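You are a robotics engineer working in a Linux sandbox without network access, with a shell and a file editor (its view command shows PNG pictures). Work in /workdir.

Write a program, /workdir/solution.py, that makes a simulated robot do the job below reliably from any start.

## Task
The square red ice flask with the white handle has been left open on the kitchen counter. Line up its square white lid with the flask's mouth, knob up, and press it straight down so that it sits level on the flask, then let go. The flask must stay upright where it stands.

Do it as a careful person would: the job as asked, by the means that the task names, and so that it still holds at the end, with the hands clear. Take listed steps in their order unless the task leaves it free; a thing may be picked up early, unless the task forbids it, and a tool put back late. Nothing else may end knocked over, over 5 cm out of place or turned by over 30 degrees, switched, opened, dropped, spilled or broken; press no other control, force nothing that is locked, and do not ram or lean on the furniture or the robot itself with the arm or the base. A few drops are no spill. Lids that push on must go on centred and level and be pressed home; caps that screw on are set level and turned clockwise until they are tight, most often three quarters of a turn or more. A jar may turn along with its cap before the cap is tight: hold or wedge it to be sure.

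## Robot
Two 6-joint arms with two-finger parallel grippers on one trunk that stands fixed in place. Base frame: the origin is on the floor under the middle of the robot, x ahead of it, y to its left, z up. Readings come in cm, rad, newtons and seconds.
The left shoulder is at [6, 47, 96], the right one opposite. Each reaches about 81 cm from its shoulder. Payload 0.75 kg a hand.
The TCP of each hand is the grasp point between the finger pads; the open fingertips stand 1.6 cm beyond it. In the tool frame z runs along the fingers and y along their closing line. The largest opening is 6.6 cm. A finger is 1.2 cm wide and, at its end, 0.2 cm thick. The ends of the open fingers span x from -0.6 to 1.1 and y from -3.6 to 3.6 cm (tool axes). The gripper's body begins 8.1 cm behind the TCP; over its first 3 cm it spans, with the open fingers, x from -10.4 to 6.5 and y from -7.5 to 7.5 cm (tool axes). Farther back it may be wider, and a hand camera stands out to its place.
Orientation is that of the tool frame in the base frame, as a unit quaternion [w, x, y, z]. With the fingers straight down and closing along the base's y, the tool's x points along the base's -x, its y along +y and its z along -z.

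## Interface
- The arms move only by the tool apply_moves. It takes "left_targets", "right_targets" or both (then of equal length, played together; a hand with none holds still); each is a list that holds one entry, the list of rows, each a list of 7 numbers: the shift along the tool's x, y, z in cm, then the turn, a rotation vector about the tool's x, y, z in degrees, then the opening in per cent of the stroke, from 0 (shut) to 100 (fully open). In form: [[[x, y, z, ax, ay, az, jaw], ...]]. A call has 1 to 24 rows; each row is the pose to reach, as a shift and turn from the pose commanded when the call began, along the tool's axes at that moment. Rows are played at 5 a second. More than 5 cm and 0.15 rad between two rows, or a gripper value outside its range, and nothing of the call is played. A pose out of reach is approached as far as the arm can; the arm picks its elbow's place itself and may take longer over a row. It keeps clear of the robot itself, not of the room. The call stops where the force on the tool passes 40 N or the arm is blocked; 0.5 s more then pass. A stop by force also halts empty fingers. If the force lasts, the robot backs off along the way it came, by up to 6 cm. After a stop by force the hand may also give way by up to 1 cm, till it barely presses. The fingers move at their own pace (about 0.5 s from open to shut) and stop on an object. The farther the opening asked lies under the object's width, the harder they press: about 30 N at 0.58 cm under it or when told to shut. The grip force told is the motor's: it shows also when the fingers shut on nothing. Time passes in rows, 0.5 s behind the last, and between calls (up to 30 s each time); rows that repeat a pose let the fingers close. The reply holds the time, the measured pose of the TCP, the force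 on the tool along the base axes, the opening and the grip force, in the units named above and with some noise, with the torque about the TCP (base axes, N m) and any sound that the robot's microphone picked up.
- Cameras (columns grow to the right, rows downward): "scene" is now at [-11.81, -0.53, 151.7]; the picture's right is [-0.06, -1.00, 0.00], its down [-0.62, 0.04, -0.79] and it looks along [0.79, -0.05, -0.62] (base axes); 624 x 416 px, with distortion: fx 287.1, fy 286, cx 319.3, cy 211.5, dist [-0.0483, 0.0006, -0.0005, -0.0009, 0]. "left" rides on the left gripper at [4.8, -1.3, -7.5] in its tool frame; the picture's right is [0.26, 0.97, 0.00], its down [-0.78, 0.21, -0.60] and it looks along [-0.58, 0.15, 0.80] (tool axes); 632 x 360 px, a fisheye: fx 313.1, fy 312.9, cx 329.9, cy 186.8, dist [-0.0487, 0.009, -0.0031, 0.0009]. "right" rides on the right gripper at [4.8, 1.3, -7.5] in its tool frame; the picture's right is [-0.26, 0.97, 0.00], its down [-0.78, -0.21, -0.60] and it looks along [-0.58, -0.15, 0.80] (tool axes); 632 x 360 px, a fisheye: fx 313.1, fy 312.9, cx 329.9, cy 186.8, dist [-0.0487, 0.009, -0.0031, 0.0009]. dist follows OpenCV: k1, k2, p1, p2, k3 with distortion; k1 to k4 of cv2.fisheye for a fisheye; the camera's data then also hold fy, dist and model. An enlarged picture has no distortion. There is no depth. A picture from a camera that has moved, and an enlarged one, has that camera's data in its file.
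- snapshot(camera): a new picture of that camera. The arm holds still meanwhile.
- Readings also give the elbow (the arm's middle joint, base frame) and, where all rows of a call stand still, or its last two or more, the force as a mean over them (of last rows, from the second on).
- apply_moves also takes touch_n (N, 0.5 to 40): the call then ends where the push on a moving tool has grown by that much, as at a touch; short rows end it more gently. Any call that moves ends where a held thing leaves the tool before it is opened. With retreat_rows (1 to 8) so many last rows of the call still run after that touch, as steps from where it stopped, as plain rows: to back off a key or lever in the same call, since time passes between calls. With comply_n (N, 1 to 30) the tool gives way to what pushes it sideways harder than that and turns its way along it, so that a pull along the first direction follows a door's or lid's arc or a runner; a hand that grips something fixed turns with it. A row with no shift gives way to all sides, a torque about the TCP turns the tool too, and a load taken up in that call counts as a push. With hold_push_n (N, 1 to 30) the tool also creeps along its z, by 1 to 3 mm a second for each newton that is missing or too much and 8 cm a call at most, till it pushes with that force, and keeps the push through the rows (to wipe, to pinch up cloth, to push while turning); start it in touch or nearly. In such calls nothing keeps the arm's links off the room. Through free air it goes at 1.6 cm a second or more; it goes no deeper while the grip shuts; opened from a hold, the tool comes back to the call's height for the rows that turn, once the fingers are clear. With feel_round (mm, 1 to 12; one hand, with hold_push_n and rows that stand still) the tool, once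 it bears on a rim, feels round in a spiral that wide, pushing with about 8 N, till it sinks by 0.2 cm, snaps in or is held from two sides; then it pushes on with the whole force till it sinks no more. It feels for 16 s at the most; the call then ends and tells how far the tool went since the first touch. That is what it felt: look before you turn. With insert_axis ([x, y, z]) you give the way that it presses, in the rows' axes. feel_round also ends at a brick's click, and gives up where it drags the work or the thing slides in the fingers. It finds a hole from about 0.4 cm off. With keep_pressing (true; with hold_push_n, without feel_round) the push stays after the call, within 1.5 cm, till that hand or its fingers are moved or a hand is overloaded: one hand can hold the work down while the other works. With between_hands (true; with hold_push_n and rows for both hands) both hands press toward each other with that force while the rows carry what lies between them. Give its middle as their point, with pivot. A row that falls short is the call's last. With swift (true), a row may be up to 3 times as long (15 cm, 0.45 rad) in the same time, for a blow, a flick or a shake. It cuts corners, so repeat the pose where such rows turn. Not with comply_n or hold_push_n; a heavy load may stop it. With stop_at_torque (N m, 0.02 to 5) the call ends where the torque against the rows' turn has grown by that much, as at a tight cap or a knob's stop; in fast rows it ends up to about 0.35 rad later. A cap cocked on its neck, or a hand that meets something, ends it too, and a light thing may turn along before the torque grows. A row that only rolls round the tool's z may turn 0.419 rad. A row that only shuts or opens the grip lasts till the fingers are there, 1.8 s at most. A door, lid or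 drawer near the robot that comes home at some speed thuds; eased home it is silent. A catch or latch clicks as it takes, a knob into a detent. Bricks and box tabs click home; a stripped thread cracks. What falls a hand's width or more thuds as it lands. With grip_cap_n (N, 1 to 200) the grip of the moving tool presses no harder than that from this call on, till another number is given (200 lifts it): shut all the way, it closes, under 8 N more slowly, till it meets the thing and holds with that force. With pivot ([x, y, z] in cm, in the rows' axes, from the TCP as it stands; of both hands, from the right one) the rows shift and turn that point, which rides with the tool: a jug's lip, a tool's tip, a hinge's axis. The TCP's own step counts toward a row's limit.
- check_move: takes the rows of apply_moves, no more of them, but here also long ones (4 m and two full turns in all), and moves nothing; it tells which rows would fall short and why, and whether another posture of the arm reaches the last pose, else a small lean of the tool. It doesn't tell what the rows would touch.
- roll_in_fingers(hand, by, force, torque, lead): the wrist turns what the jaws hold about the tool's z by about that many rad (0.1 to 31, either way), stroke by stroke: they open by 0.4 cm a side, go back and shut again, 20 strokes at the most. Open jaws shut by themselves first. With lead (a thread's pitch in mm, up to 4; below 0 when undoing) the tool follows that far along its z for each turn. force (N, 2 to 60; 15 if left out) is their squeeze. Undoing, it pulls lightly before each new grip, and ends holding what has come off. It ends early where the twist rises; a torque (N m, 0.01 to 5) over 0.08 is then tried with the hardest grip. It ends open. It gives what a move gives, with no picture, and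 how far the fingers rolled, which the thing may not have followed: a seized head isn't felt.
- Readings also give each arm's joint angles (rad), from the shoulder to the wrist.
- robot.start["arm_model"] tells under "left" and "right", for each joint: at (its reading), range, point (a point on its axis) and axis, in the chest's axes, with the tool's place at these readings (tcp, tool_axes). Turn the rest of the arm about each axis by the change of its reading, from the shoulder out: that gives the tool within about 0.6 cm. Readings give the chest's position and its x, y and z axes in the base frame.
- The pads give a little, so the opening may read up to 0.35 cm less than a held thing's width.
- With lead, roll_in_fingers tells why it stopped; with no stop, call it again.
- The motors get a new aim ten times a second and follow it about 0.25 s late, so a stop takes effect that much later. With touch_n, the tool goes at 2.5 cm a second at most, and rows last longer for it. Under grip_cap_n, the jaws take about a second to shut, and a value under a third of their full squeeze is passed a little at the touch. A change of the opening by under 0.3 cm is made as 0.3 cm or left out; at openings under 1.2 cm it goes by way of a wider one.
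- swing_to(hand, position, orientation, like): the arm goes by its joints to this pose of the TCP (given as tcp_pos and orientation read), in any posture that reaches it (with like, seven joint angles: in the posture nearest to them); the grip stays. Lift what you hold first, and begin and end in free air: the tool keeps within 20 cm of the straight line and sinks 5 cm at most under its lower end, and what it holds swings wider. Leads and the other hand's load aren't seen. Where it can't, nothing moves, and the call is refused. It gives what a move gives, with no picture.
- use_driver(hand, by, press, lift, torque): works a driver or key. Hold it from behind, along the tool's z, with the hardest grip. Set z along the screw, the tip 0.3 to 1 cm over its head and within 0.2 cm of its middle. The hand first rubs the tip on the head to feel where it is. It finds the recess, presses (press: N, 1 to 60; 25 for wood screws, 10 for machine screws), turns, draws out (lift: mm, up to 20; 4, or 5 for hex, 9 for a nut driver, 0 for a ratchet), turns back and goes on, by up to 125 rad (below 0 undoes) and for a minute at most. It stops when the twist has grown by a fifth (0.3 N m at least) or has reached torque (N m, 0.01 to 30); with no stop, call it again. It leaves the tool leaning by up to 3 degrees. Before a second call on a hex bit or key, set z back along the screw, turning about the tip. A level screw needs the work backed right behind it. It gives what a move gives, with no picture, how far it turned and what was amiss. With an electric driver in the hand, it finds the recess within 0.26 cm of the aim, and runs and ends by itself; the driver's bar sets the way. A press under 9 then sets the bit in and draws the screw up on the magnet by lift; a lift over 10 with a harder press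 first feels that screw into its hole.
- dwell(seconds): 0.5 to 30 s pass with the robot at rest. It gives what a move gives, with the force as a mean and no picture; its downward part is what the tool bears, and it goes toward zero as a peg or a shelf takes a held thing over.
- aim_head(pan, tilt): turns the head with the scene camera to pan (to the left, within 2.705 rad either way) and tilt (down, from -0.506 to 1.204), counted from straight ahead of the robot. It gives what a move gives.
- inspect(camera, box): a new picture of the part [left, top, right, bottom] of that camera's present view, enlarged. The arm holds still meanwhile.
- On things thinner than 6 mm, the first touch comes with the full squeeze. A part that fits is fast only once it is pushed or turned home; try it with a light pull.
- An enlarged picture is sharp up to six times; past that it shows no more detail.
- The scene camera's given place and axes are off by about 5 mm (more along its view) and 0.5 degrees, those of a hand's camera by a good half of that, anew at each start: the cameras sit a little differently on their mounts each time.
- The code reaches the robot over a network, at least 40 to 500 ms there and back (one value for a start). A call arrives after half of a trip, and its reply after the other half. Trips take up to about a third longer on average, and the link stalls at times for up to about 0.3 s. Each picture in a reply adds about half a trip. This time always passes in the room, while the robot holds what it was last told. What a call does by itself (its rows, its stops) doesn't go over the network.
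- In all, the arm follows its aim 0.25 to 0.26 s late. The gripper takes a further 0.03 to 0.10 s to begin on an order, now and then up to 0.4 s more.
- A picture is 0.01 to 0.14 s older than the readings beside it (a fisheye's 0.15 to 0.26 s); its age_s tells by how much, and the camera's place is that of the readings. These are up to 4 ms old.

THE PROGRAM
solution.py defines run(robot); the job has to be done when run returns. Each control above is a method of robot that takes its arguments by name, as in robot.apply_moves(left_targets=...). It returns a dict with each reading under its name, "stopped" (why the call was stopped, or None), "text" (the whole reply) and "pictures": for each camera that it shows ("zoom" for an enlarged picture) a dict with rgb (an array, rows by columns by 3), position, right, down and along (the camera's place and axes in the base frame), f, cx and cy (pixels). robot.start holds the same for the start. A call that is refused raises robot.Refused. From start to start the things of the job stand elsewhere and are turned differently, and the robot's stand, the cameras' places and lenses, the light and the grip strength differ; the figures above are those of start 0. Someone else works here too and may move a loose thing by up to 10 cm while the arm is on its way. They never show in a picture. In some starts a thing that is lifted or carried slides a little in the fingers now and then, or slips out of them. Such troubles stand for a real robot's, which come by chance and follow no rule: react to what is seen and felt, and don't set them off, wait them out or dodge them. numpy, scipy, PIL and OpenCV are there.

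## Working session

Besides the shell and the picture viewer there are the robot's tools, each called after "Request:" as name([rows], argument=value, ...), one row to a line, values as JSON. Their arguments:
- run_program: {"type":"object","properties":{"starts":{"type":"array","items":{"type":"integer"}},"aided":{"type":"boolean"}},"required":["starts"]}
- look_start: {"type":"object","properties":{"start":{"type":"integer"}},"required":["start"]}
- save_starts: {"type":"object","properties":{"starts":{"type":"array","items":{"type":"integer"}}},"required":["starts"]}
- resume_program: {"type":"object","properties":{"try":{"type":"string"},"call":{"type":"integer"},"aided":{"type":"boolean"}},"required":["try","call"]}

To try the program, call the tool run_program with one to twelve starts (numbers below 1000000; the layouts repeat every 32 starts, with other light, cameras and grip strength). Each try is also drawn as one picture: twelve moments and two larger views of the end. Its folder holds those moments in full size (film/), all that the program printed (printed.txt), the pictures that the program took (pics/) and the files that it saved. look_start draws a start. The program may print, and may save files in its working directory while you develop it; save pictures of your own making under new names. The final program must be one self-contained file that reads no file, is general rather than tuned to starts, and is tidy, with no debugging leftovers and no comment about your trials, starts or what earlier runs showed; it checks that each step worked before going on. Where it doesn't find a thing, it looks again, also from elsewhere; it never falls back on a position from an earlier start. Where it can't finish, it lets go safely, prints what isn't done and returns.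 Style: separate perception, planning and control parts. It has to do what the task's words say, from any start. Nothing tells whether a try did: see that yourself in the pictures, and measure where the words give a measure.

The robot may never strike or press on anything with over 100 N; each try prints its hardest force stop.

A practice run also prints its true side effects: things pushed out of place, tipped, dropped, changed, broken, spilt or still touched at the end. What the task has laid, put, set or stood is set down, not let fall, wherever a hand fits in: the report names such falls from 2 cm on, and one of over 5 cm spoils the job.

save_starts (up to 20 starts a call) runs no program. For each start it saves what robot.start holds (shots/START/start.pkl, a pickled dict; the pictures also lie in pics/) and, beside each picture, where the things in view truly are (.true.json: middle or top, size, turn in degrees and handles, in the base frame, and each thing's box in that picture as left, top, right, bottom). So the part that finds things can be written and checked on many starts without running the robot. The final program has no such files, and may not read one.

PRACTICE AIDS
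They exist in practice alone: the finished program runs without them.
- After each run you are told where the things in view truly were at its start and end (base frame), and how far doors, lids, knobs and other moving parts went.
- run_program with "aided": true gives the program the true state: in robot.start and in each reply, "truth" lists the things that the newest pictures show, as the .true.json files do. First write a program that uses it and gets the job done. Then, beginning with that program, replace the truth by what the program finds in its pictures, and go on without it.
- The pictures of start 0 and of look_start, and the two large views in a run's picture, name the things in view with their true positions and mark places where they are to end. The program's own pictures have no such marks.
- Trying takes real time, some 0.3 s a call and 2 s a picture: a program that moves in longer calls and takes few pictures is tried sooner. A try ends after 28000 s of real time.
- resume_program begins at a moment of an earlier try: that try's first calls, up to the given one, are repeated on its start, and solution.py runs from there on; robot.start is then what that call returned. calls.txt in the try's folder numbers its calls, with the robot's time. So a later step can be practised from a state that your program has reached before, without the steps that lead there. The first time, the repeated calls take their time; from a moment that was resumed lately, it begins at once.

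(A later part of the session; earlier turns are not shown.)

Request:
run_program(starts=[8000,8001,8002,8003,8004,8005,8006,8007,8008,8009,8010], aided=false)

```text
start 8000: the program ran to its end; ended at 133 s after 100 calls; force stops 0; side effects: none; picture: runs/035_start8000/film.png
truly, at the start (base frame, cm): ice flask lid middle [62.1, 13.5, 87.2], turned 151.0 degrees; ice flask middle [66.3, -14.8, 92.5], turned -13.0 degrees
truly, at the end (base frame, cm): ice flask lid middle [66.1, -15.1, 102.3], turned 167.0 degrees; ice flask middle [66.3, -14.8, 92.5], turned -13.0 degrees; peanut bowl middle [72.0, -67.0, 87.6], turned 0.0 degrees
truly, parts that move: rice dispenser lever slides from 0 (shut) to 30 (open) mm: -0 at the start, -0 to -0 on the way, -0 at the end; chopstick drawer slides from 0 (shut) to 360 (open) mm: 0 at the start, 0 to 0 on the way, 0 at the end; spoon drawer slides from 0 (shut) to 360 (open) mm: 0 at the start, 0 to 0 on the way, 0 at the end; unlock button slides from 0 (shut) to 3 (open) mm: -0 at the start, -0 to -0 on the way, -0 at the end; dispense button slides from 0 (shut) to 3 (open) mm: -0 at the start, -0 to -0 on the way, -0 at the end; reboil button slides from 0 (shut) to 3 (open) mm: -0 at the start, -0 to -0 on the way, -0 at the end; blender dial turns from 0 (shut) to 120 (open) degrees: 0 at the start, 0 to 0 on the way, 0 at the end; blender paddle turns from 0 (shut) to 360 (open) degrees: 0 at the start, 0 to 0 on the way, 0 at the end
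The lid is pressed onto the flask.

start 8001: the program ran to its end; ended at 145 s after 92 calls; force stops 0; side effects: none; picture: runs/035_start8001/film.png
truly, at the start (base frame, cm): ice flask lid middle [59.3, 10.0, 87.2], turned 82.0 degrees; ice flask middle [60.7, -13.6, 92.5], turned 16.0 degrees
truly, at the end (base frame, cm): ice flask lid middle [60.9, -14.0, 102.3], turned 106.0 degrees; ice flask middle [60.7, -13.6, 92.5], turned 16.0 degrees; peanut bowl middle [67.0, -67.0, 87.6], turned 0.0 degrees
truly, parts that move: rice dispenser lever slides from 0 (shut) to 30 (open) mm: -0 at the start, -0 to -0 on the way, -0 at the end; chopstick drawer slides from 0 (shut) to 360 (open) mm: 0 at the start, 0 to 0 on the way, 0 at the end; spoon drawer slides from 0 (shut) to 360 (open) mm: 0 at the start, 0 to 0 on the way, 0 at the end; unlock button slides from 0 (shut) to 3 (open) mm: -0 at the start, -0 to -0 on the way, -0 at the end; dispense button slides from 0 (shut) to 3 (open) mm: -0 at the start, -0 to -0 on the way, -0 at the end; reboil button slides from 0 (shut) to 3 (open) mm: -0 at the start, -0 to -0 on the way, -0 at the end; blender dial turns from 0 (shut) to 120 (open) degrees: 0 at the start, 0 to 0 on the way, 0 at the end
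Starting afresh: the lid isn't where it was.
Starting afresh: the lid has slipped out of the fingers.
The lid is pressed onto the flask.

start 8002: the program ran to its end; ended at 167 s after 85 calls; force stops 0; side effects: none; picture: runs/035_start8002/film.png
truly, at the start (base frame, cm): ice flask lid middle [57.3, 16.2, 87.2], turned -10.0 degrees; ice flask middle [58.2, -11.8, 92.5], turned 13.0 degrees
truly, at the end (base frame, cm): ice flask lid middle [58.2, -12.0, 102.3], turned 14.0 degrees; ice flask middle [58.2, -11.8, 92.5], turned 13.0 degrees; peanut bowl middle [67.0, -62.0, 87.6], turned 0.0 degrees
truly, parts that move: rice dispenser lever slides from 0 (shut) to 30 (open) mm: -0 at the start, -0 to -0 on the way, -0 at the end; chopstick drawer slides from 0 (shut) to 360 (open) mm: 0 at the start, 0 to 0 on the way, 0 at the end; spoon drawer slides from 0 (shut) to 360 (open) mm: 0 at the start, 0 to 0 on the way, 0 at the end; unlock button slides from 0 (shut) to 3 (open) mm: -0 at the start, -0 to -0 on the way, -0 at the end; dispense button slides from 0 (shut) to 3 (open) mm: -0 at the start, -0 to -0 on the way, -0 at the end; reboil button slides from 0 (shut) to 3 (open) mm: -0 at the start, -0 to -0 on the way, -0 at the end; blender dial turns from 0 (shut) to 120 (open) degrees: 0 at the start, 0 to 0 on the way, 0 at the end
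The lid is pressed onto the flask.

start 8003: the program ran to its end; ended at 120 s after 88 calls; force stops 0; side effects: none; picture: runs/035_start8003/film.png
truly, at the start (base frame, cm): ice flask lid middle [64.1, 17.4, 87.2], turned 99.0 degrees; ice flask middle [61.2, -2.5, 92.5], turned 61.0 degrees
truly, at the end (base frame, cm): ice flask lid middle [61.6, -2.5, 102.3], turned 61.0 degrees; ice flask middle [61.2, -2.5, 92.5], turned 61.0 degrees; peanut bowl middle [67.0, -57.0, 87.6], turned 0.0 degrees
truly, parts that move: rice dispenser lever slides from 0 (shut) to 30 (open) mm: -0 at the start, -0 to -0 on the way, -0 at the end; unlock button slides from 0 (shut) to 3 (open) mm: -0 at the start, -0 to -0 on the way, -0 at the end; dispense button slides from 0 (shut) to 3 (open) mm: -0 at the start, -0 to -0 on the way, -0 at the end; spoon drawer slides from 0 (shut) to 360 (open) mm: 0 at the start, 0 to 0 on the way, 0 at the end; chopstick drawer slides from 0 (shut) to 360 (open) mm: 0 at the start, 0 to 0 on the way, 0 at the end; reboil button slides from 0 (shut) to 3 (open) mm: -0 at the start, -0 to -0 on the way, -0 at the end; blender dial turns from 0 (shut) to 120 (open) degrees: 0 at the start, 0 to 0 on the way, 0 at the end
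The lid is pressed onto the flask.

start 8004: the program ran to its end; ended at 134 s after 86 calls; force stops 0; side effects: none; picture: runs/035_start8004/film.png
truly, at the start (base frame, cm): ice flask lid middle [60.1, 15.0, 87.2], turned 172.0 degrees; ice flask middle [64.3, -6.9, 92.5], turned 59.0 degrees
truly, at the end (base frame, cm): ice flask lid middle [64.9, -7.3, 102.3], turned 148.0 degrees; ice flask middle [64.3, -6.9, 92.5], turned 59.0 degrees; peanut bowl middle [67.0, -62.0, 87.6], turned 0.0 degrees
truly, parts that move: rice dispenser lever slides from 0 (shut) to 30 (open) mm: -0 at the start, -0 to -0 on the way, -0 at the end; spoon drawer slides from 0 (shut) to 360 (open) mm: 0 at the start, 0 to 0 on the way, 0 at the end; chopstick drawer slides from 0 (shut) to 360 (open) mm: 0 at the start, 0 to 0 on the way, 0 at the end; blender dial turns from 0 (shut) to 120 (open) degrees: 0 at the start, 0 to 0 on the way, 0 at the end; blender paddle turns from 0 (shut) to 360 (open) degrees: 0 at the start, 0 to 0 on the way, 0 at the end
The lid is pressed onto the flask.

start 8005: the program ran to its end; ended at 163 s after 95 calls; force stops 0; side effects: none; picture: runs/035_start8005/film.png
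truly, at the start (base frame, cm): ice flask lid middle [58.8, 28.8, 87.2], turned 155.0 degrees; ice flask middle [64.1, -15.0, 92.5], turned -72.0 degrees
truly, at the end (base frame, cm): ice flask lid middle [63.7, -15.1, 102.3], turned 108.0 degrees; ice flask middle [64.1, -15.0, 92.5], turned -72.0 degrees; peanut bowl middle [67.0, -67.0, 87.6], turned 0.0 degrees
truly, parts that move: rice dispenser lever slides from 0 (shut) to 30 (open) mm: -0 at the start, -0 to -0 on the way, -0 at the end; chopstick drawer slides from 0 (shut) to 360 (open) mm: 0 at the start, 0 to 0 on the way, 0 at the end; cook button slides from 0 (shut) to 3 (open) mm: -0 at the start, -0 to -0 on the way, -0 at the end; spoon drawer slides from 0 (shut) to 360 (open) mm: 0 at the start, 0 to 0 on the way, 0 at the end; unlock button slides from 0 (shut) to 3 (open) mm: -0 at the start, -0 to -0 on the way, -0 at the end; dispense button slides from 0 (shut) to 3 (open) mm: -0 at the start, -0 to -0 on the way, -0 at the end; reboil button slides from 0 (shut) to 3 (open) mm: -0 at the start, -0 to -0 on the way, -0 at the end; blender dial turns from 0 (shut) to 120 (open) degrees: 0 at the start, 0 to 0 on the way, 0 at the end
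Starting afresh: the lid isn't where it was.
The lid is pressed onto the flask.

start 8006: the program ran to its end; ended at 89 s after 65 calls; force stops 0; side effects: none; picture: runs/035_start8006/film.png
truly, at the start (base frame, cm): ice flask lid middle [55.9, 0.7, 87.2], turned 79.0 degrees; ice flask middle [58.6, -21.9, 92.5], turned 43.0 degrees
truly, at the end (base frame, cm): ice flask lid middle [58.9, -22.0, 102.3], turned 42.0 degrees; ice flask middle [58.6, -21.9, 92.5], turned 43.0 degrees; peanut bowl middle [67.0, -72.0, 87.6], turned 0.0 degrees
truly, parts that move: spoon drawer slides from 0 (shut) to 360 (open) mm: 0 at the start, 0 to 0 on the way, 0 at the end; chopstick drawer slides from 0 (shut) to 360 (open) mm: 0 at the start, 0 to 0 on the way, 0 at the end; rice dispenser lever slides from 0 (shut) to 30 (open) mm: -0 at the start, -0 to -0 on the way, -0 at the end; unlock button slides from 0 (shut) to 3 (open) mm: -0 at the start, -0 to -0 on the way, -0 at the end; dispense button slides from 0 (shut) to 3 (open) mm: -0 at the start, -0 to -0 on the way, -0 at the end; reboil button slides from 0 (shut) to 3 (open) mm: -0 at the start, -0 to -0 on the way, -0 at the end; blender dial turns from 0 (shut) to 120 (open) degrees: 0 at the start, 0 to 0 on the way, 0 at the end
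The lid is pressed onto the flask.

start 8007: the program ran to its end; ended at 151 s after 85 calls; force stops 0; side effects: none; picture: runs/035_start8007/film.png
truly, at the start (base frame, cm): ice flask lid middle [63.3, 24.5, 87.2], turned 78.0 degrees; ice flask middle [60.3, -19.6, 92.5], turned -53.0 degrees
truly, at the end (base frame, cm): ice flask lid middle [59.9, -19.9, 102.3], turned 36.0 degrees; ice flask middle [60.3, -19.6, 92.5], turned -53.0 degrees; peanut bowl middle [67.0, -67.0, 87.6], turned 0.0 degrees
truly, parts that move: rice dispenser lever slides from 0 (shut) to 30 (open) mm: -0 at the start, -0 to -0 on the way, -0 at the end; chopstick drawer slides from 0 (shut) to 360 (open) mm: 0 at the start, 0 to 0 on the way, 0 at the end; spoon drawer slides from 0 (shut) to 360 (open) mm: 0 at the start, 0 to 0 on the way, 0 at the end; cook button slides from 0 (shut) to 3 (open) mm: -0 at the start, -0 to -0 on the way, -0 at the end; unlock button slides from 0 (shut) to 3 (open) mm: -0 at the start, -0 to -0 on the way, -0 at the end; dispense button slides from 0 (shut) to 3 (open) mm: -0 at the start, -0 to -0 on the way, -0 at the end; reboil button slides from 0 (shut) to 3 (open) mm: -0 at the start, -0 to -0 on the way, -0 at the end; blender dial turns from 0 (shut) to 120 (open) degrees: 0 at the start, 0 to 0 on the way, 0 at the end
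The lid is pressed onto the flask.

start 8008: the program ran to its end; ended at 142 s after 85 calls; force stops 1, the hardest at 40 N; side effects: none; picture: runs/035_start8008/film.png
truly, at the start (base frame, cm): ice flask lid middle [61.1, 13.5, 87.2], turned -85.0 degrees; ice flask middle [62.4, -9.3, 92.5], turned -85.0 degrees
truly, at the end (base frame, cm): ice flask lid middle [62.0, -9.1, 102.3], turned -85.0 degrees; ice flask middle [62.4, -9.3, 92.5], turned -85.0 degrees
truly, parts that move: rice dispenser lever slides from 0 (shut) to 30 (open) mm: -0 at the start, -0 to -0 on the way, -0 at the end; chopstick drawer slides from 0 (shut) to 360 (open) mm: 0 at the start, 0 to 0 on the way, 0 at the end; spoon drawer slides from 0 (shut) to 360 (open) mm: 0 at the start, 0 to 0 on the way, 0 at the end; blender dial turns from 0 (shut) to 120 (open) degrees: 0 at the start, 0 to 0 on the way, 0 at the end
The lid is pressed onto the flask.

start 8009: the program ran to its end; ended at 241 s after 131 calls; force stops 0; side effects: none; picture: runs/035_start8009/film.png
truly, at the start (base frame, cm): ice flask lid middle [66.4, 18.7, 87.2], turned -25.0 degrees; ice flask middle [63.2, -11.0, 92.5], turned 53.0 degrees
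truly, at the end (base frame, cm): ice flask lid middle [63.6, -11.0, 102.3], turned -37.0 degrees; ice flask middle [63.1, -11.0, 92.5], turned 53.0 degrees; peanut bowl middle [72.0, -62.0, 87.6], turned 0.0 degrees
truly, parts that move: rice dispenser lever slides from 0 (shut) to 30 (open) mm: -0 at the start, -0 to -0 on the way, -0 at the end; chopstick drawer slides from 0 (shut) to 360 (open) mm: 0 at the start, 0 to 0 on the way, 0 at the end; spoon drawer slides from 0 (shut) to 360 (open) mm: 0 at the start, 0 to 0 on the way, 0 at the end; cook button slides from 0 (shut) to 3 (open) mm: -0 at the start, -0 to -0 on the way, -0 at the end; unlock button slides from 0 (shut) to 3 (open) mm: -0 at the start, -0 to -0 on the way, -0 at the end; dispense button slides from 0 (shut) to 3 (open) mm: -0 at the start, -0 to -0 on the way, -0 at the end; blender dial turns from 0 (shut) to 120 (open) degrees: 0 at the start, 0 to 0 on the way, 0 at the end
Starting afresh: the lid isn't where it was.
Starting afresh: the lid has slipped out of the fingers.
The lid is pressed onto the flask.

start 8010: the program ran to its end; ended at 117 s after 85 calls; force stops 0; side effects: none; picture: runs/035_start8010/film.png
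truly, at the start (base frame, cm): ice flask lid middle [61.0, 11.1, 87.2], turned -60.0 degrees; ice flask middle [60.5, -13.6, 92.5], turned 64.0 degrees
truly, at the end (base frame, cm): ice flask lid middle [60.8, -13.6, 102.3], turned -115.0 degrees; ice flask middle [60.5, -13.6, 92.5], turned 64.0 degrees; peanut bowl middle [67.0, -67.0, 87.6], turned 0.0 degrees
truly, parts that move: rice dispenser lever slides from 0 (shut) to 30 (open) mm: -0 at the start, -0 to -0 on the way, -0 at the end; chopstick drawer slides from 0 (shut) to 360 (open) mm: 0 at the start, 0 to 0 on the way, 0 at the end; spoon drawer slides from 0 (shut) to 360 (open) mm: 0 at the start, 0 to 0 on the way, 0 at the end; unlock button slides from 0 (shut) to 3 (open) mm: -0 at the start, -0 to -0 on the way, -0 at the end; dispense button slides from 0 (shut) to 3 (open) mm: -0 at the start, -0 to -0 on the way, -0 at the end; reboil button slides from 0 (shut) to 3 (open) mm: -0 at the start, -0 to -0 on the way, -0 at the end; blender dial turns from 0 (shut) to 120 (open) degrees: 0 at the start, 0 to 0 on the way, 0 at the end
The lid is pressed onto the flask.
```

```bash
cd /workdir && md5sum solution.py final_v2.py && wc -l solution.py && ls runs | tail -15
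```

```text
121e85d53466b10b33b0b2ff9c2f25b7  solution.py
121e85d53466b10b33b0b2ff9c2f25b7  final_v2.py
1318 solution.py
034_start7014
034_start7016
034_start7022
034_start7046
035_start8000
035_start8001
035_start8002
035_start8003
035_start8004
035_start8005
035_start8006
035_start8007
035_start8008
035_start8009
035_start8010
```

Request:
run_program(starts=[8011,8012,8013,8014,8015,8016,8017,8018,8019,8020,8021])

```text
start 8011: the program ran to its end; ended at 138 s after 95 calls; force stops 0; side effects: none; picture: runs/036_start8011/film.png
truly, at the start (base frame, cm): ice flask lid middle [61.7, 18.3, 87.2], turned -12.0 degrees; ice flask middle [60.9, -2.2, 92.5], turned 173.0 degrees
truly, at the end (base frame, cm): ice flask lid middle [60.7, -1.7, 102.3], turned -8.0 degrees; ice flask middle [60.9, -2.2, 92.5], turned 173.0 degrees; peanut bowl middle [67.0, -62.0, 87.6], turned 0.0 degrees
truly, parts that move: rice dispenser lever slides from 0 (shut) to 30 (open) mm: -0 at the start, -0 to -0 on the way, -0 at the end; chopstick drawer slides from 0 (shut) to 360 (open) mm: 0 at the start, 0 to 0 on the way, 0 at the end; spoon drawer slides from 0 (shut) to 360 (open) mm: 0 at the start, 0 to 0 on the way, 0 at the end; unlock button slides from 0 (shut) to 3 (open) mm: -0 at the start, -0 to -0 on the way, -0 at the end; dispense button slides from 0 (shut) to 3 (open) mm: -0 at the start, -0 to -0 on the way, -0 at the end; reboil button slides from 0 (shut) to 3 (open) mm: -0 at the start, -0 to -0 on the way, -0 at the end; cook button slides from 0 (shut) to 3 (open) mm: -0 at the start, -0 to -0 on the way, -0 at the end; blender dial turns from 0 (shut) to 120 (open) degrees: 0 at the start, 0 to 0 on the way, 0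 at the end
Starting afresh: the lid isn't where it was.
The lid is pressed onto the flask.

start 8012: the program ran to its end; ended at 131 s after 90 calls; force stops 1, the hardest at 40 N; side effects: none; picture: runs/036_start8012/film.png
truly, at the start (base frame, cm): ice flask lid middle [62.6, 15.6, 87.2], turned -167.0 degrees; ice flask middle [66.4, -6.4, 92.5], turned -100.0 degrees
truly, at the end (base frame, cm): ice flask lid middle [65.9, -6.5, 102.3], turned 170.0 degrees; ice flask middle [66.4, -6.4, 92.5], turned -100.0 degrees; peanut bowl middle [67.0, -57.0, 87.6], turned 0.0 degrees
truly, parts that move: rice dispenser lever slides from 0 (shut) to 30 (open) mm: -0 at the start, -0 to -0 on the way, -0 at the end; unlock button slides from 0 (shut) to 3 (open) mm: -0 at the start, -0 to -0 on the way, -0 at the end; dispense button slides from 0 (shut) to 3 (open) mm: -0 at the start, -0 to -0 on the way, -0 at the end; chopstick drawer slides from 0 (shut) to 360 (open) mm: 0 at the start, 0 to 0 on the way, 0 at the end; spoon drawer slides from 0 (shut) to 360 (open) mm: 0 at the start, 0 to 0 on the way, 0 at the end; reboil button slides from 0 (shut) to 3 (open) mm: -0 at the start, -0 to -0 on the way, -0 at the end; blender dial turns from 0 (shut) to 120 (open) degrees: 0 at the start, 0 to 0 on the way, 0 at the end
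The lid is pressed onto the flask.

start 8013: the program ran to its end; ended at 147 s after 103 calls; force stops 0; side effects: none; picture: runs/036_start8013/film.png
truly, at the start (base frame, cm): ice flask lid middle [62.0, 21.8, 87.2], turned -78.0 degrees; ice flask middle [66.2, -17.3, 92.5], turned 75.0 degrees
truly, at the end (base frame, cm): ice flask lid middle [66.6, -17.2, 102.3], turned -105.0 degrees; ice flask middle [66.2, -17.3, 92.5], turned 75.0 degrees; peanut bowl middle [67.0, -72.0, 87.6], turned 0.0 degrees
truly, parts that move: rice dispenser lever slides from 0 (shut) to 30 (open) mm: -0 at the start, -0 to -0 on the way, -0 at the end; chopstick drawer slides from 0 (shut) to 360 (open) mm: 0 at the start, 0 to 0 on the way, 0 at the end; cook button slides from 0 (shut) to 3 (open) mm: -0 at the start, -0 to -0 on the way, -0 at the end; spoon drawer slides from 0 (shut) to 360 (open) mm: 0 at the start, 0 to 0 on the way, 0 at the end; unlock button slides from 0 (shut) to 3 (open) mm: -0 at the start, -0 to -0 on the way, -0 at the end; dispense button slides from 0 (shut) to 3 (open) mm: -0 at the start, -0 to -0 on the way, -0 at the end; reboil button slides from 0 (shut) to 3 (open) mm: -0 at the start, -0 to -0 on the way, -0 at the end; blender dial turns from 0 (shut) to 120 (open) degrees: 0 at the start, 0 to 0 on the way, 0 at the end
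Starting afresh: the lid isn't where it was.
The lid is pressed onto the flask.

start 8014: the program ran to its end; ended at 124 s after 93 calls; force stops 0; side effects: none; picture: runs/036_start8014/film.png
truly, at the start (base frame, cm): ice flask lid middle [61.0, 16.2, 87.2], turned 119.0 degrees; ice flask middle [57.3, -7.0, 92.5], turned -158.0 degrees
truly, at the end (base frame, cm): ice flask lid middle [57.2, -6.6, 102.3], turned 112.0 degrees; ice flask middle [57.3, -7.0, 92.5], turned -158.0 degrees; peanut bowl middle [67.0, -57.0, 87.6], turned 0.0 degrees
truly, parts that move: rice dispenser lever slides from 0 (shut) to 30 (open) mm: -0 at the start, -0 to -0 on the way, -0 at the end; chopstick drawer slides from 0 (shut) to 360 (open) mm: 0 at the start, 0 to 0 on the way, 0 at the end; spoon drawer slides from 0 (shut) to 360 (open) mm: 0 at the start, 0 to 0 on the way, 0 at the end; unlock button slides from 0 (shut) to 3 (open) mm: -0 at the start, -0 to -0 on the way, -0 at the end; dispense button slides from 0 (shut) to 3 (open) mm: -0 at the start, -0 to -0 on the way, -0 at the end; reboil button slides from 0 (shut) to 3 (open) mm: -0 at the start, -0 to -0 on the way, -0 at the end; blender dial turns from 0 (shut) to 120 (open) degrees: 0 at the start, 0 to 0 on the way, 0 at the end
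The lid is pressed onto the flask.

start 8015: the program ran to its end; ended at 120 s after 87 calls; force stops 0; side effects: none; picture: runs/036_start8015/film.png
truly, at the start (base frame, cm): ice flask lid middle [59.5, 9.5, 87.2], turned -100.0 degrees; ice flask middle [58.3, -15.6, 92.5], turned 134.0 degrees
truly, at the end (base frame, cm): ice flask lid middle [58.3, -15.3, 102.3], turned -136.0 degrees; ice flask middle [58.3, -15.6, 92.5], turned 134.0 degrees; peanut bowl middle [67.0, -67.0, 87.6], turned 0.0 degrees
truly, parts that move: rice dispenser lever slides from 0 (shut) to 30 (open) mm: -0 at the start, -0 to -0 on the way, -0 at the end; chopstick drawer slides from 0 (shut) to 360 (open) mm: 0 at the start, 0 to 0 on the way, 0 at the end; spoon drawer slides from 0 (shut) to 360 (open) mm: 0 at the start, 0 to 0 on the way, 0 at the end; unlock button slides from 0 (shut) to 3 (open) mm: -0 at the start, -0 to -0 on the way, -0 at the end; dispense button slides from 0 (shut) to 3 (open) mm: -0 at the start, -0 to -0 on the way, -0 at the end; reboil button slides from 0 (shut) to 3 (open) mm: -0 at the start, -0 to -0 on the way, -0 at the end; blender dial turns from 0 (shut) to 120 (open) degrees: 0 at the start, 0 to 0 on the way, 0 at the end
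The lid is pressed onto the flask.

start 8016: the program ran to its end; ended at 137 s after 94 calls; force stops 0; side effects: none; picture: runs/036_start8016/film.png
truly, at the start (base frame, cm): ice flask lid middle [61.0, 9.3, 87.2], turned 83.0 degrees; ice flask middle [58.8, -17.3, 92.5], turned -114.0 degrees
truly, at the end (base frame, cm): ice flask lid middle [58.1, -17.2, 102.3], turned 66.0 degrees; ice flask middle [58.8, -17.3, 92.5], turned -114.0 degrees; peanut bowl middle [67.0, -67.0, 87.6], turned 0.0 degrees
truly, parts that move: rice dispenser lever slides from 0 (shut) to 30 (open) mm: -0 at the start, -0 to -0 on the way, -0 at the end; chopstick drawer slides from 0 (shut) to 360 (open) mm: 0 at the start, 0 to 0 on the way, 0 at the end; unlock button slides from 0 (shut) to 3 (open) mm: -0 at the start, -0 to -0 on the way, -0 at the end; spoon drawer slides from 0 (shut) to 360 (open) mm: 0 at the start, 0 to 0 on the way, 0 at the end; dispense button slides from 0 (shut) to 3 (open) mm: -0 at the start, -0 to -0 on the way, -0 at the end; reboil button slides from 0 (shut) to 3 (open) mm: -0 at the start, -0 to -0 on the way, -0 at the end; blender dial turns from 0 (shut) to 120 (open) degrees: 0 at the start, 0 to 0 on the way, 0 at the end
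Starting afresh: the lid isn't where it was.
The lid is pressed onto the flask.

start 8017: the program ran to its end; ended at 183 s after 129 calls; force stops 0; side effects: none; picture: runs/036_start8017/film.png
truly, at the start (base frame, cm): ice flask lid middle [64.2, 18.2, 87.2], turned 173.0 degrees; ice flask middle [62.4, -1.9, 92.5], turned -107.0 degrees
truly, at the end (base frame, cm): ice flask lid middle [61.9, -1.7, 102.3], turned 164.0 degrees; ice flask middle [62.4, -1.9, 92.5], turned -107.0 degrees; peanut bowl middle [67.0, -67.0, 87.6], turned 0.0 degrees
truly, parts that move: rice dispenser lever slides from 0 (shut) to 30 (open) mm: -0 at the start, -0 to -0 on the way, -0 at the end; chopstick drawer slides from 0 (shut) to 360 (open) mm: 0 at the start, 0 to 0 on the way, 0 at the end; spoon drawer slides from 0 (shut) to 360 (open) mm: 0 at the start, 0 to 0 on the way, 0 at the end; unlock button slides from 0 (shut) to 3 (open) mm: -0 at the start, -0 to -0 on the way, -0 at the end; dispense button slides from 0 (shut) to 3 (open) mm: -0 at the start, -0 to -0 on the way, -0 at the end; cook button slides from 0 (shut) to 3 (open) mm: -0 at the start, -0 to -0 on the way, -0 at the end; reboil button slides from 0 (shut) to 3 (open) mm: -0 at the start, -0 to -0 on the way, -0 at the end; blender dial turns from 0 (shut) to 120 (open) degrees: 0 at the start, 0 to 0 on the way, 0 at the end
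Starting afresh: the lid has slipped out of the fingers.
The lid is pressed onto the flask.

start 8018: the program ran to its end; ended at 119 s after 84 calls; force stops 0; side effects: none; picture: runs/036_start8018/film.png
truly, at the start (base frame, cm): ice flask lid middle [63.8, 20.3, 87.2], turned -87.0 degrees; ice flask middle [60.1, -4.9, 92.5], turned 147.0 degrees
truly, at the end (base frame, cm): ice flask lid middle [60.4, -4.3, 102.3], turned -123.0 degrees; ice flask middle [60.1, -4.9, 92.5], turned 147.0 degrees; peanut bowl middle [67.0, -62.0, 87.6], turned 0.0 degrees
truly, parts that move: rice dispenser lever slides from 0 (shut) to 30 (open) mm: -0 at the start, -0 to -0 on the way, -0 at the end; chopstick drawer slides from 0 (shut) to 360 (open) mm: 0 at the start, 0 to 0 on the way, 0 at the end; spoon drawer slides from 0 (shut) to 360 (open) mm: 0 at the start, 0 to 0 on the way, 0 at the end; unlock button slides from 0 (shut) to 3 (open) mm: -0 at the start, -0 to -0 on the way, -0 at the end; dispense button slides from 0 (shut) to 3 (open) mm: -0 at the start, -0 to -0 on the way, -0 at the end; reboil button slides from 0 (shut) to 3 (open) mm: -0 at the start, -0 to -0 on the way, -0 at the end; blender dial turns from 0 (shut) to 120 (open) degrees: 0 at the start, 0 to 0 on the way, 0 at the end
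The lid is pressed onto the flask.

start 8019: the program ran to its end; ended at 120 s after 86 calls; force stops 0; side effects: none; picture: runs/036_start8019/film.png
truly, at the start (base frame, cm): ice flask lid middle [62.0, 4.3, 87.2], turned -110.0 degrees; ice flask middle [56.7, -21.0, 92.5], turned 74.0 degrees
truly, at the end (base frame, cm): ice flask lid middle [57.0, -21.0, 102.3], turned -106.0 degrees; ice flask middle [56.7, -21.0, 92.5], turned 74.0 degrees; peanut bowl middle [67.0, -67.0, 87.6], turned 0.0 degrees
truly, parts that move: rice dispenser lever slides from 0 (shut) to 30 (open) mm: -0 at the start, -0 to -0 on the way, -0 at the end; unlock button slides from 0 (shut) to 3 (open) mm: -0 at the start, -0 to -0 on the way, -0 at the end; spoon drawer slides from 0 (shut) to 360 (open) mm: 0 at the start, 0 to 0 on the way, 0 at the end; chopstick drawer slides from 0 (shut) to 360 (open) mm: 0 at the start, 0 to 0 on the way, 0 at the end; dispense button slides from 0 (shut) to 3 (open) mm: -0 at the start, -0 to -0 on the way, -0 at the end; reboil button slides from 0 (shut) to 3 (open) mm: -0 at the start, -0 to -0 on the way, -0 at the end; blender dial turns from 0 (shut) to 120 (open) degrees: 0 at the start, 0 to 0 on the way, 0 at the end
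The lid is pressed onto the flask.

start 8020: the program ran to its end; ended at 65 s after 48 calls; force stops 0; side effects: none; picture: runs/036_start8020/film.png
truly, at the start (base frame, cm): ice flask lid middle [58.2, 2.7, 87.2], turned 25.0 degrees; ice flask middle [64.6, -20.8, 92.5], turned 96.0 degrees
truly, at the end (base frame, cm): ice flask lid middle [64.9, -20.7, 102.3], turned 6.0 degrees; ice flask middle [64.6, -20.8, 92.5], turned 96.0 degrees
truly, parts that move: rice dispenser lever slides from 0 (shut) to 30 (open) mm: -0 at the start, -0 to -0 on the way, -0 at the end; chopstick drawer slides from 0 (shut) to 360 (open) mm: 0 at the start, 0 to 0 on the way, 0 at the end; spoon drawer slides from 0 (shut) to 360 (open) mm: 0 at the start, 0 to 0 on the way, 0 at the end; unlock button slides from 0 (shut) to 3 (open) mm: -0 at the start, -0 to -0 on the way, -0 at the end; dispense button slides from 0 (shut) to 3 (open) mm: -0 at the start, -0 to -0 on the way, -0 at the end; reboil button slides from 0 (shut) to 3 (open) mm: -0 at the start, -0 to -0 on the way, -0 at the end; blender dial turns from 0 (shut) to 120 (open) degrees: 0 at the start, 0 to 0 on the way, 0 at the end
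The lid is pressed onto the flask.

start 8021: the program ran to its end; ended at 209 s after 137 calls; force stops 0; side effects: none; picture: runs/036_start8021/film.png
truly, at the start (base frame, cm): ice flask lid middle [62.0, 13.5, 87.2], turned -37.0 degrees; ice flask middle [62.4, -7.6, 92.5], turned 85.0 degrees
truly, at the end (base frame, cm): ice flask lid middle [62.7, -7.7, 102.3], turned -4.0 degrees; ice flask middle [62.4, -7.6, 92.5], turned 86.0 degrees; peanut bowl middle [67.0, -62.0, 87.6], turned 0.0 degrees
truly, parts that move: rice dispenser lever slides from 0 (shut) to 30 (open) mm: -0 at the start, -0 to -0 on the way, -0 at the end; chopstick drawer slides from 0 (shut) to 360 (open) mm: 0 at the start, 0 to 0 on the way, 0 at the end; unlock button slides from 0 (shut) to 3 (open) mm: -0 at the start, -0 to -0 on the way, -0 at the end; spoon drawer slides from 0 (shut) to 360 (open) mm: 0 at the start, 0 to 0 on the way, 0 at the end; dispense button slides from 0 (shut) to 3 (open) mm: -0 at the start, -0 to -0 on the way, -0 at the end; reboil button slides from 0 (shut) to 3 (open) mm: -0 at the start, -0 to -0 on the way, -0 at the end; blender dial turns from 0 (shut) to 120 (open) degrees: 0 at the start, 0 to 0 on the way, 0 at the end
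Starting afresh: the lid isn't where it was.
The lid is pressed onto the flask.
```

```bash
cd /workdir && md5sum solution.py final_v2.py && ls runs | tail -12 && for d in runs/035_* runs/036_*; do echo "$d: $(tr '\n' '|' < $d/printed.txt)"; done
```

```text
121e85d53466b10b33b0b2ff9c2f25b7  solution.py
121e85d53466b10b33b0b2ff9c2f25b7  final_v2.py
035_start8010
036_start8011
036_start8012
036_start8013
036_start8014
036_start8015
036_start8016
036_start8017
036_start8018
036_start8019
036_start8020
036_start8021
runs/035_start8000: The lid is pressed onto the flask.|
runs/035_start8001: Starting afresh: the lid isn't where it was.|Starting afresh: the lid has slipped out of the fingers.|The lid is pressed onto the flask.|
runs/035_start8002: The lid is pressed onto the flask.|
runs/035_start8003: The lid is pressed onto the flask.|
runs/035_start8004: The lid is pressed onto the flask.|
runs/035_start8005: Starting afresh: the lid isn't where it was.|The lid is pressed onto the flask.|
runs/035_start8006: The lid is pressed onto the flask.|
runs/035_start8007: The lid is pressed onto the flask.|
runs/035_start8008: The lid is pressed onto the flask.|
runs/035_start8009: Starting afresh: the lid isn't where it was.|Starting afresh: the lid has slipped out of the fingers.|The lid is pressed onto the flask.|
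runs/035_start8010: The lid is pressed onto the flask.|
runs/036_start8011: Starting afresh: the lid isn't where it was.|The lid is pressed onto the flask.|
runs/036_start8012: The lid is pressed onto the flask.|
runs/036_start8013: Starting afresh: the lid isn't where it was.|The lid is pressed onto the flask.|
runs/036_start8014: The lid is pressed onto the flask.|
runs/036_start8015: The lid is pressed onto the flask.|
runs/036_start8016: Starting afresh: the lid isn't where it was.|The lid is pressed onto the flask.|
runs/036_start8017: Starting afresh: the lid has slipped out of the fingers.|The lid is pressed onto the flask.|
runs/036_start8018: The lid is pressed onto the flask.|
runs/036_start8019: The lid is pressed onto the flask.|
runs/036_start8020: The lid is pressed onto the flask.|
runs/036_start8021: Starting afresh: the lid isn't where it was.|The lid is pressed onto the flask.|
```

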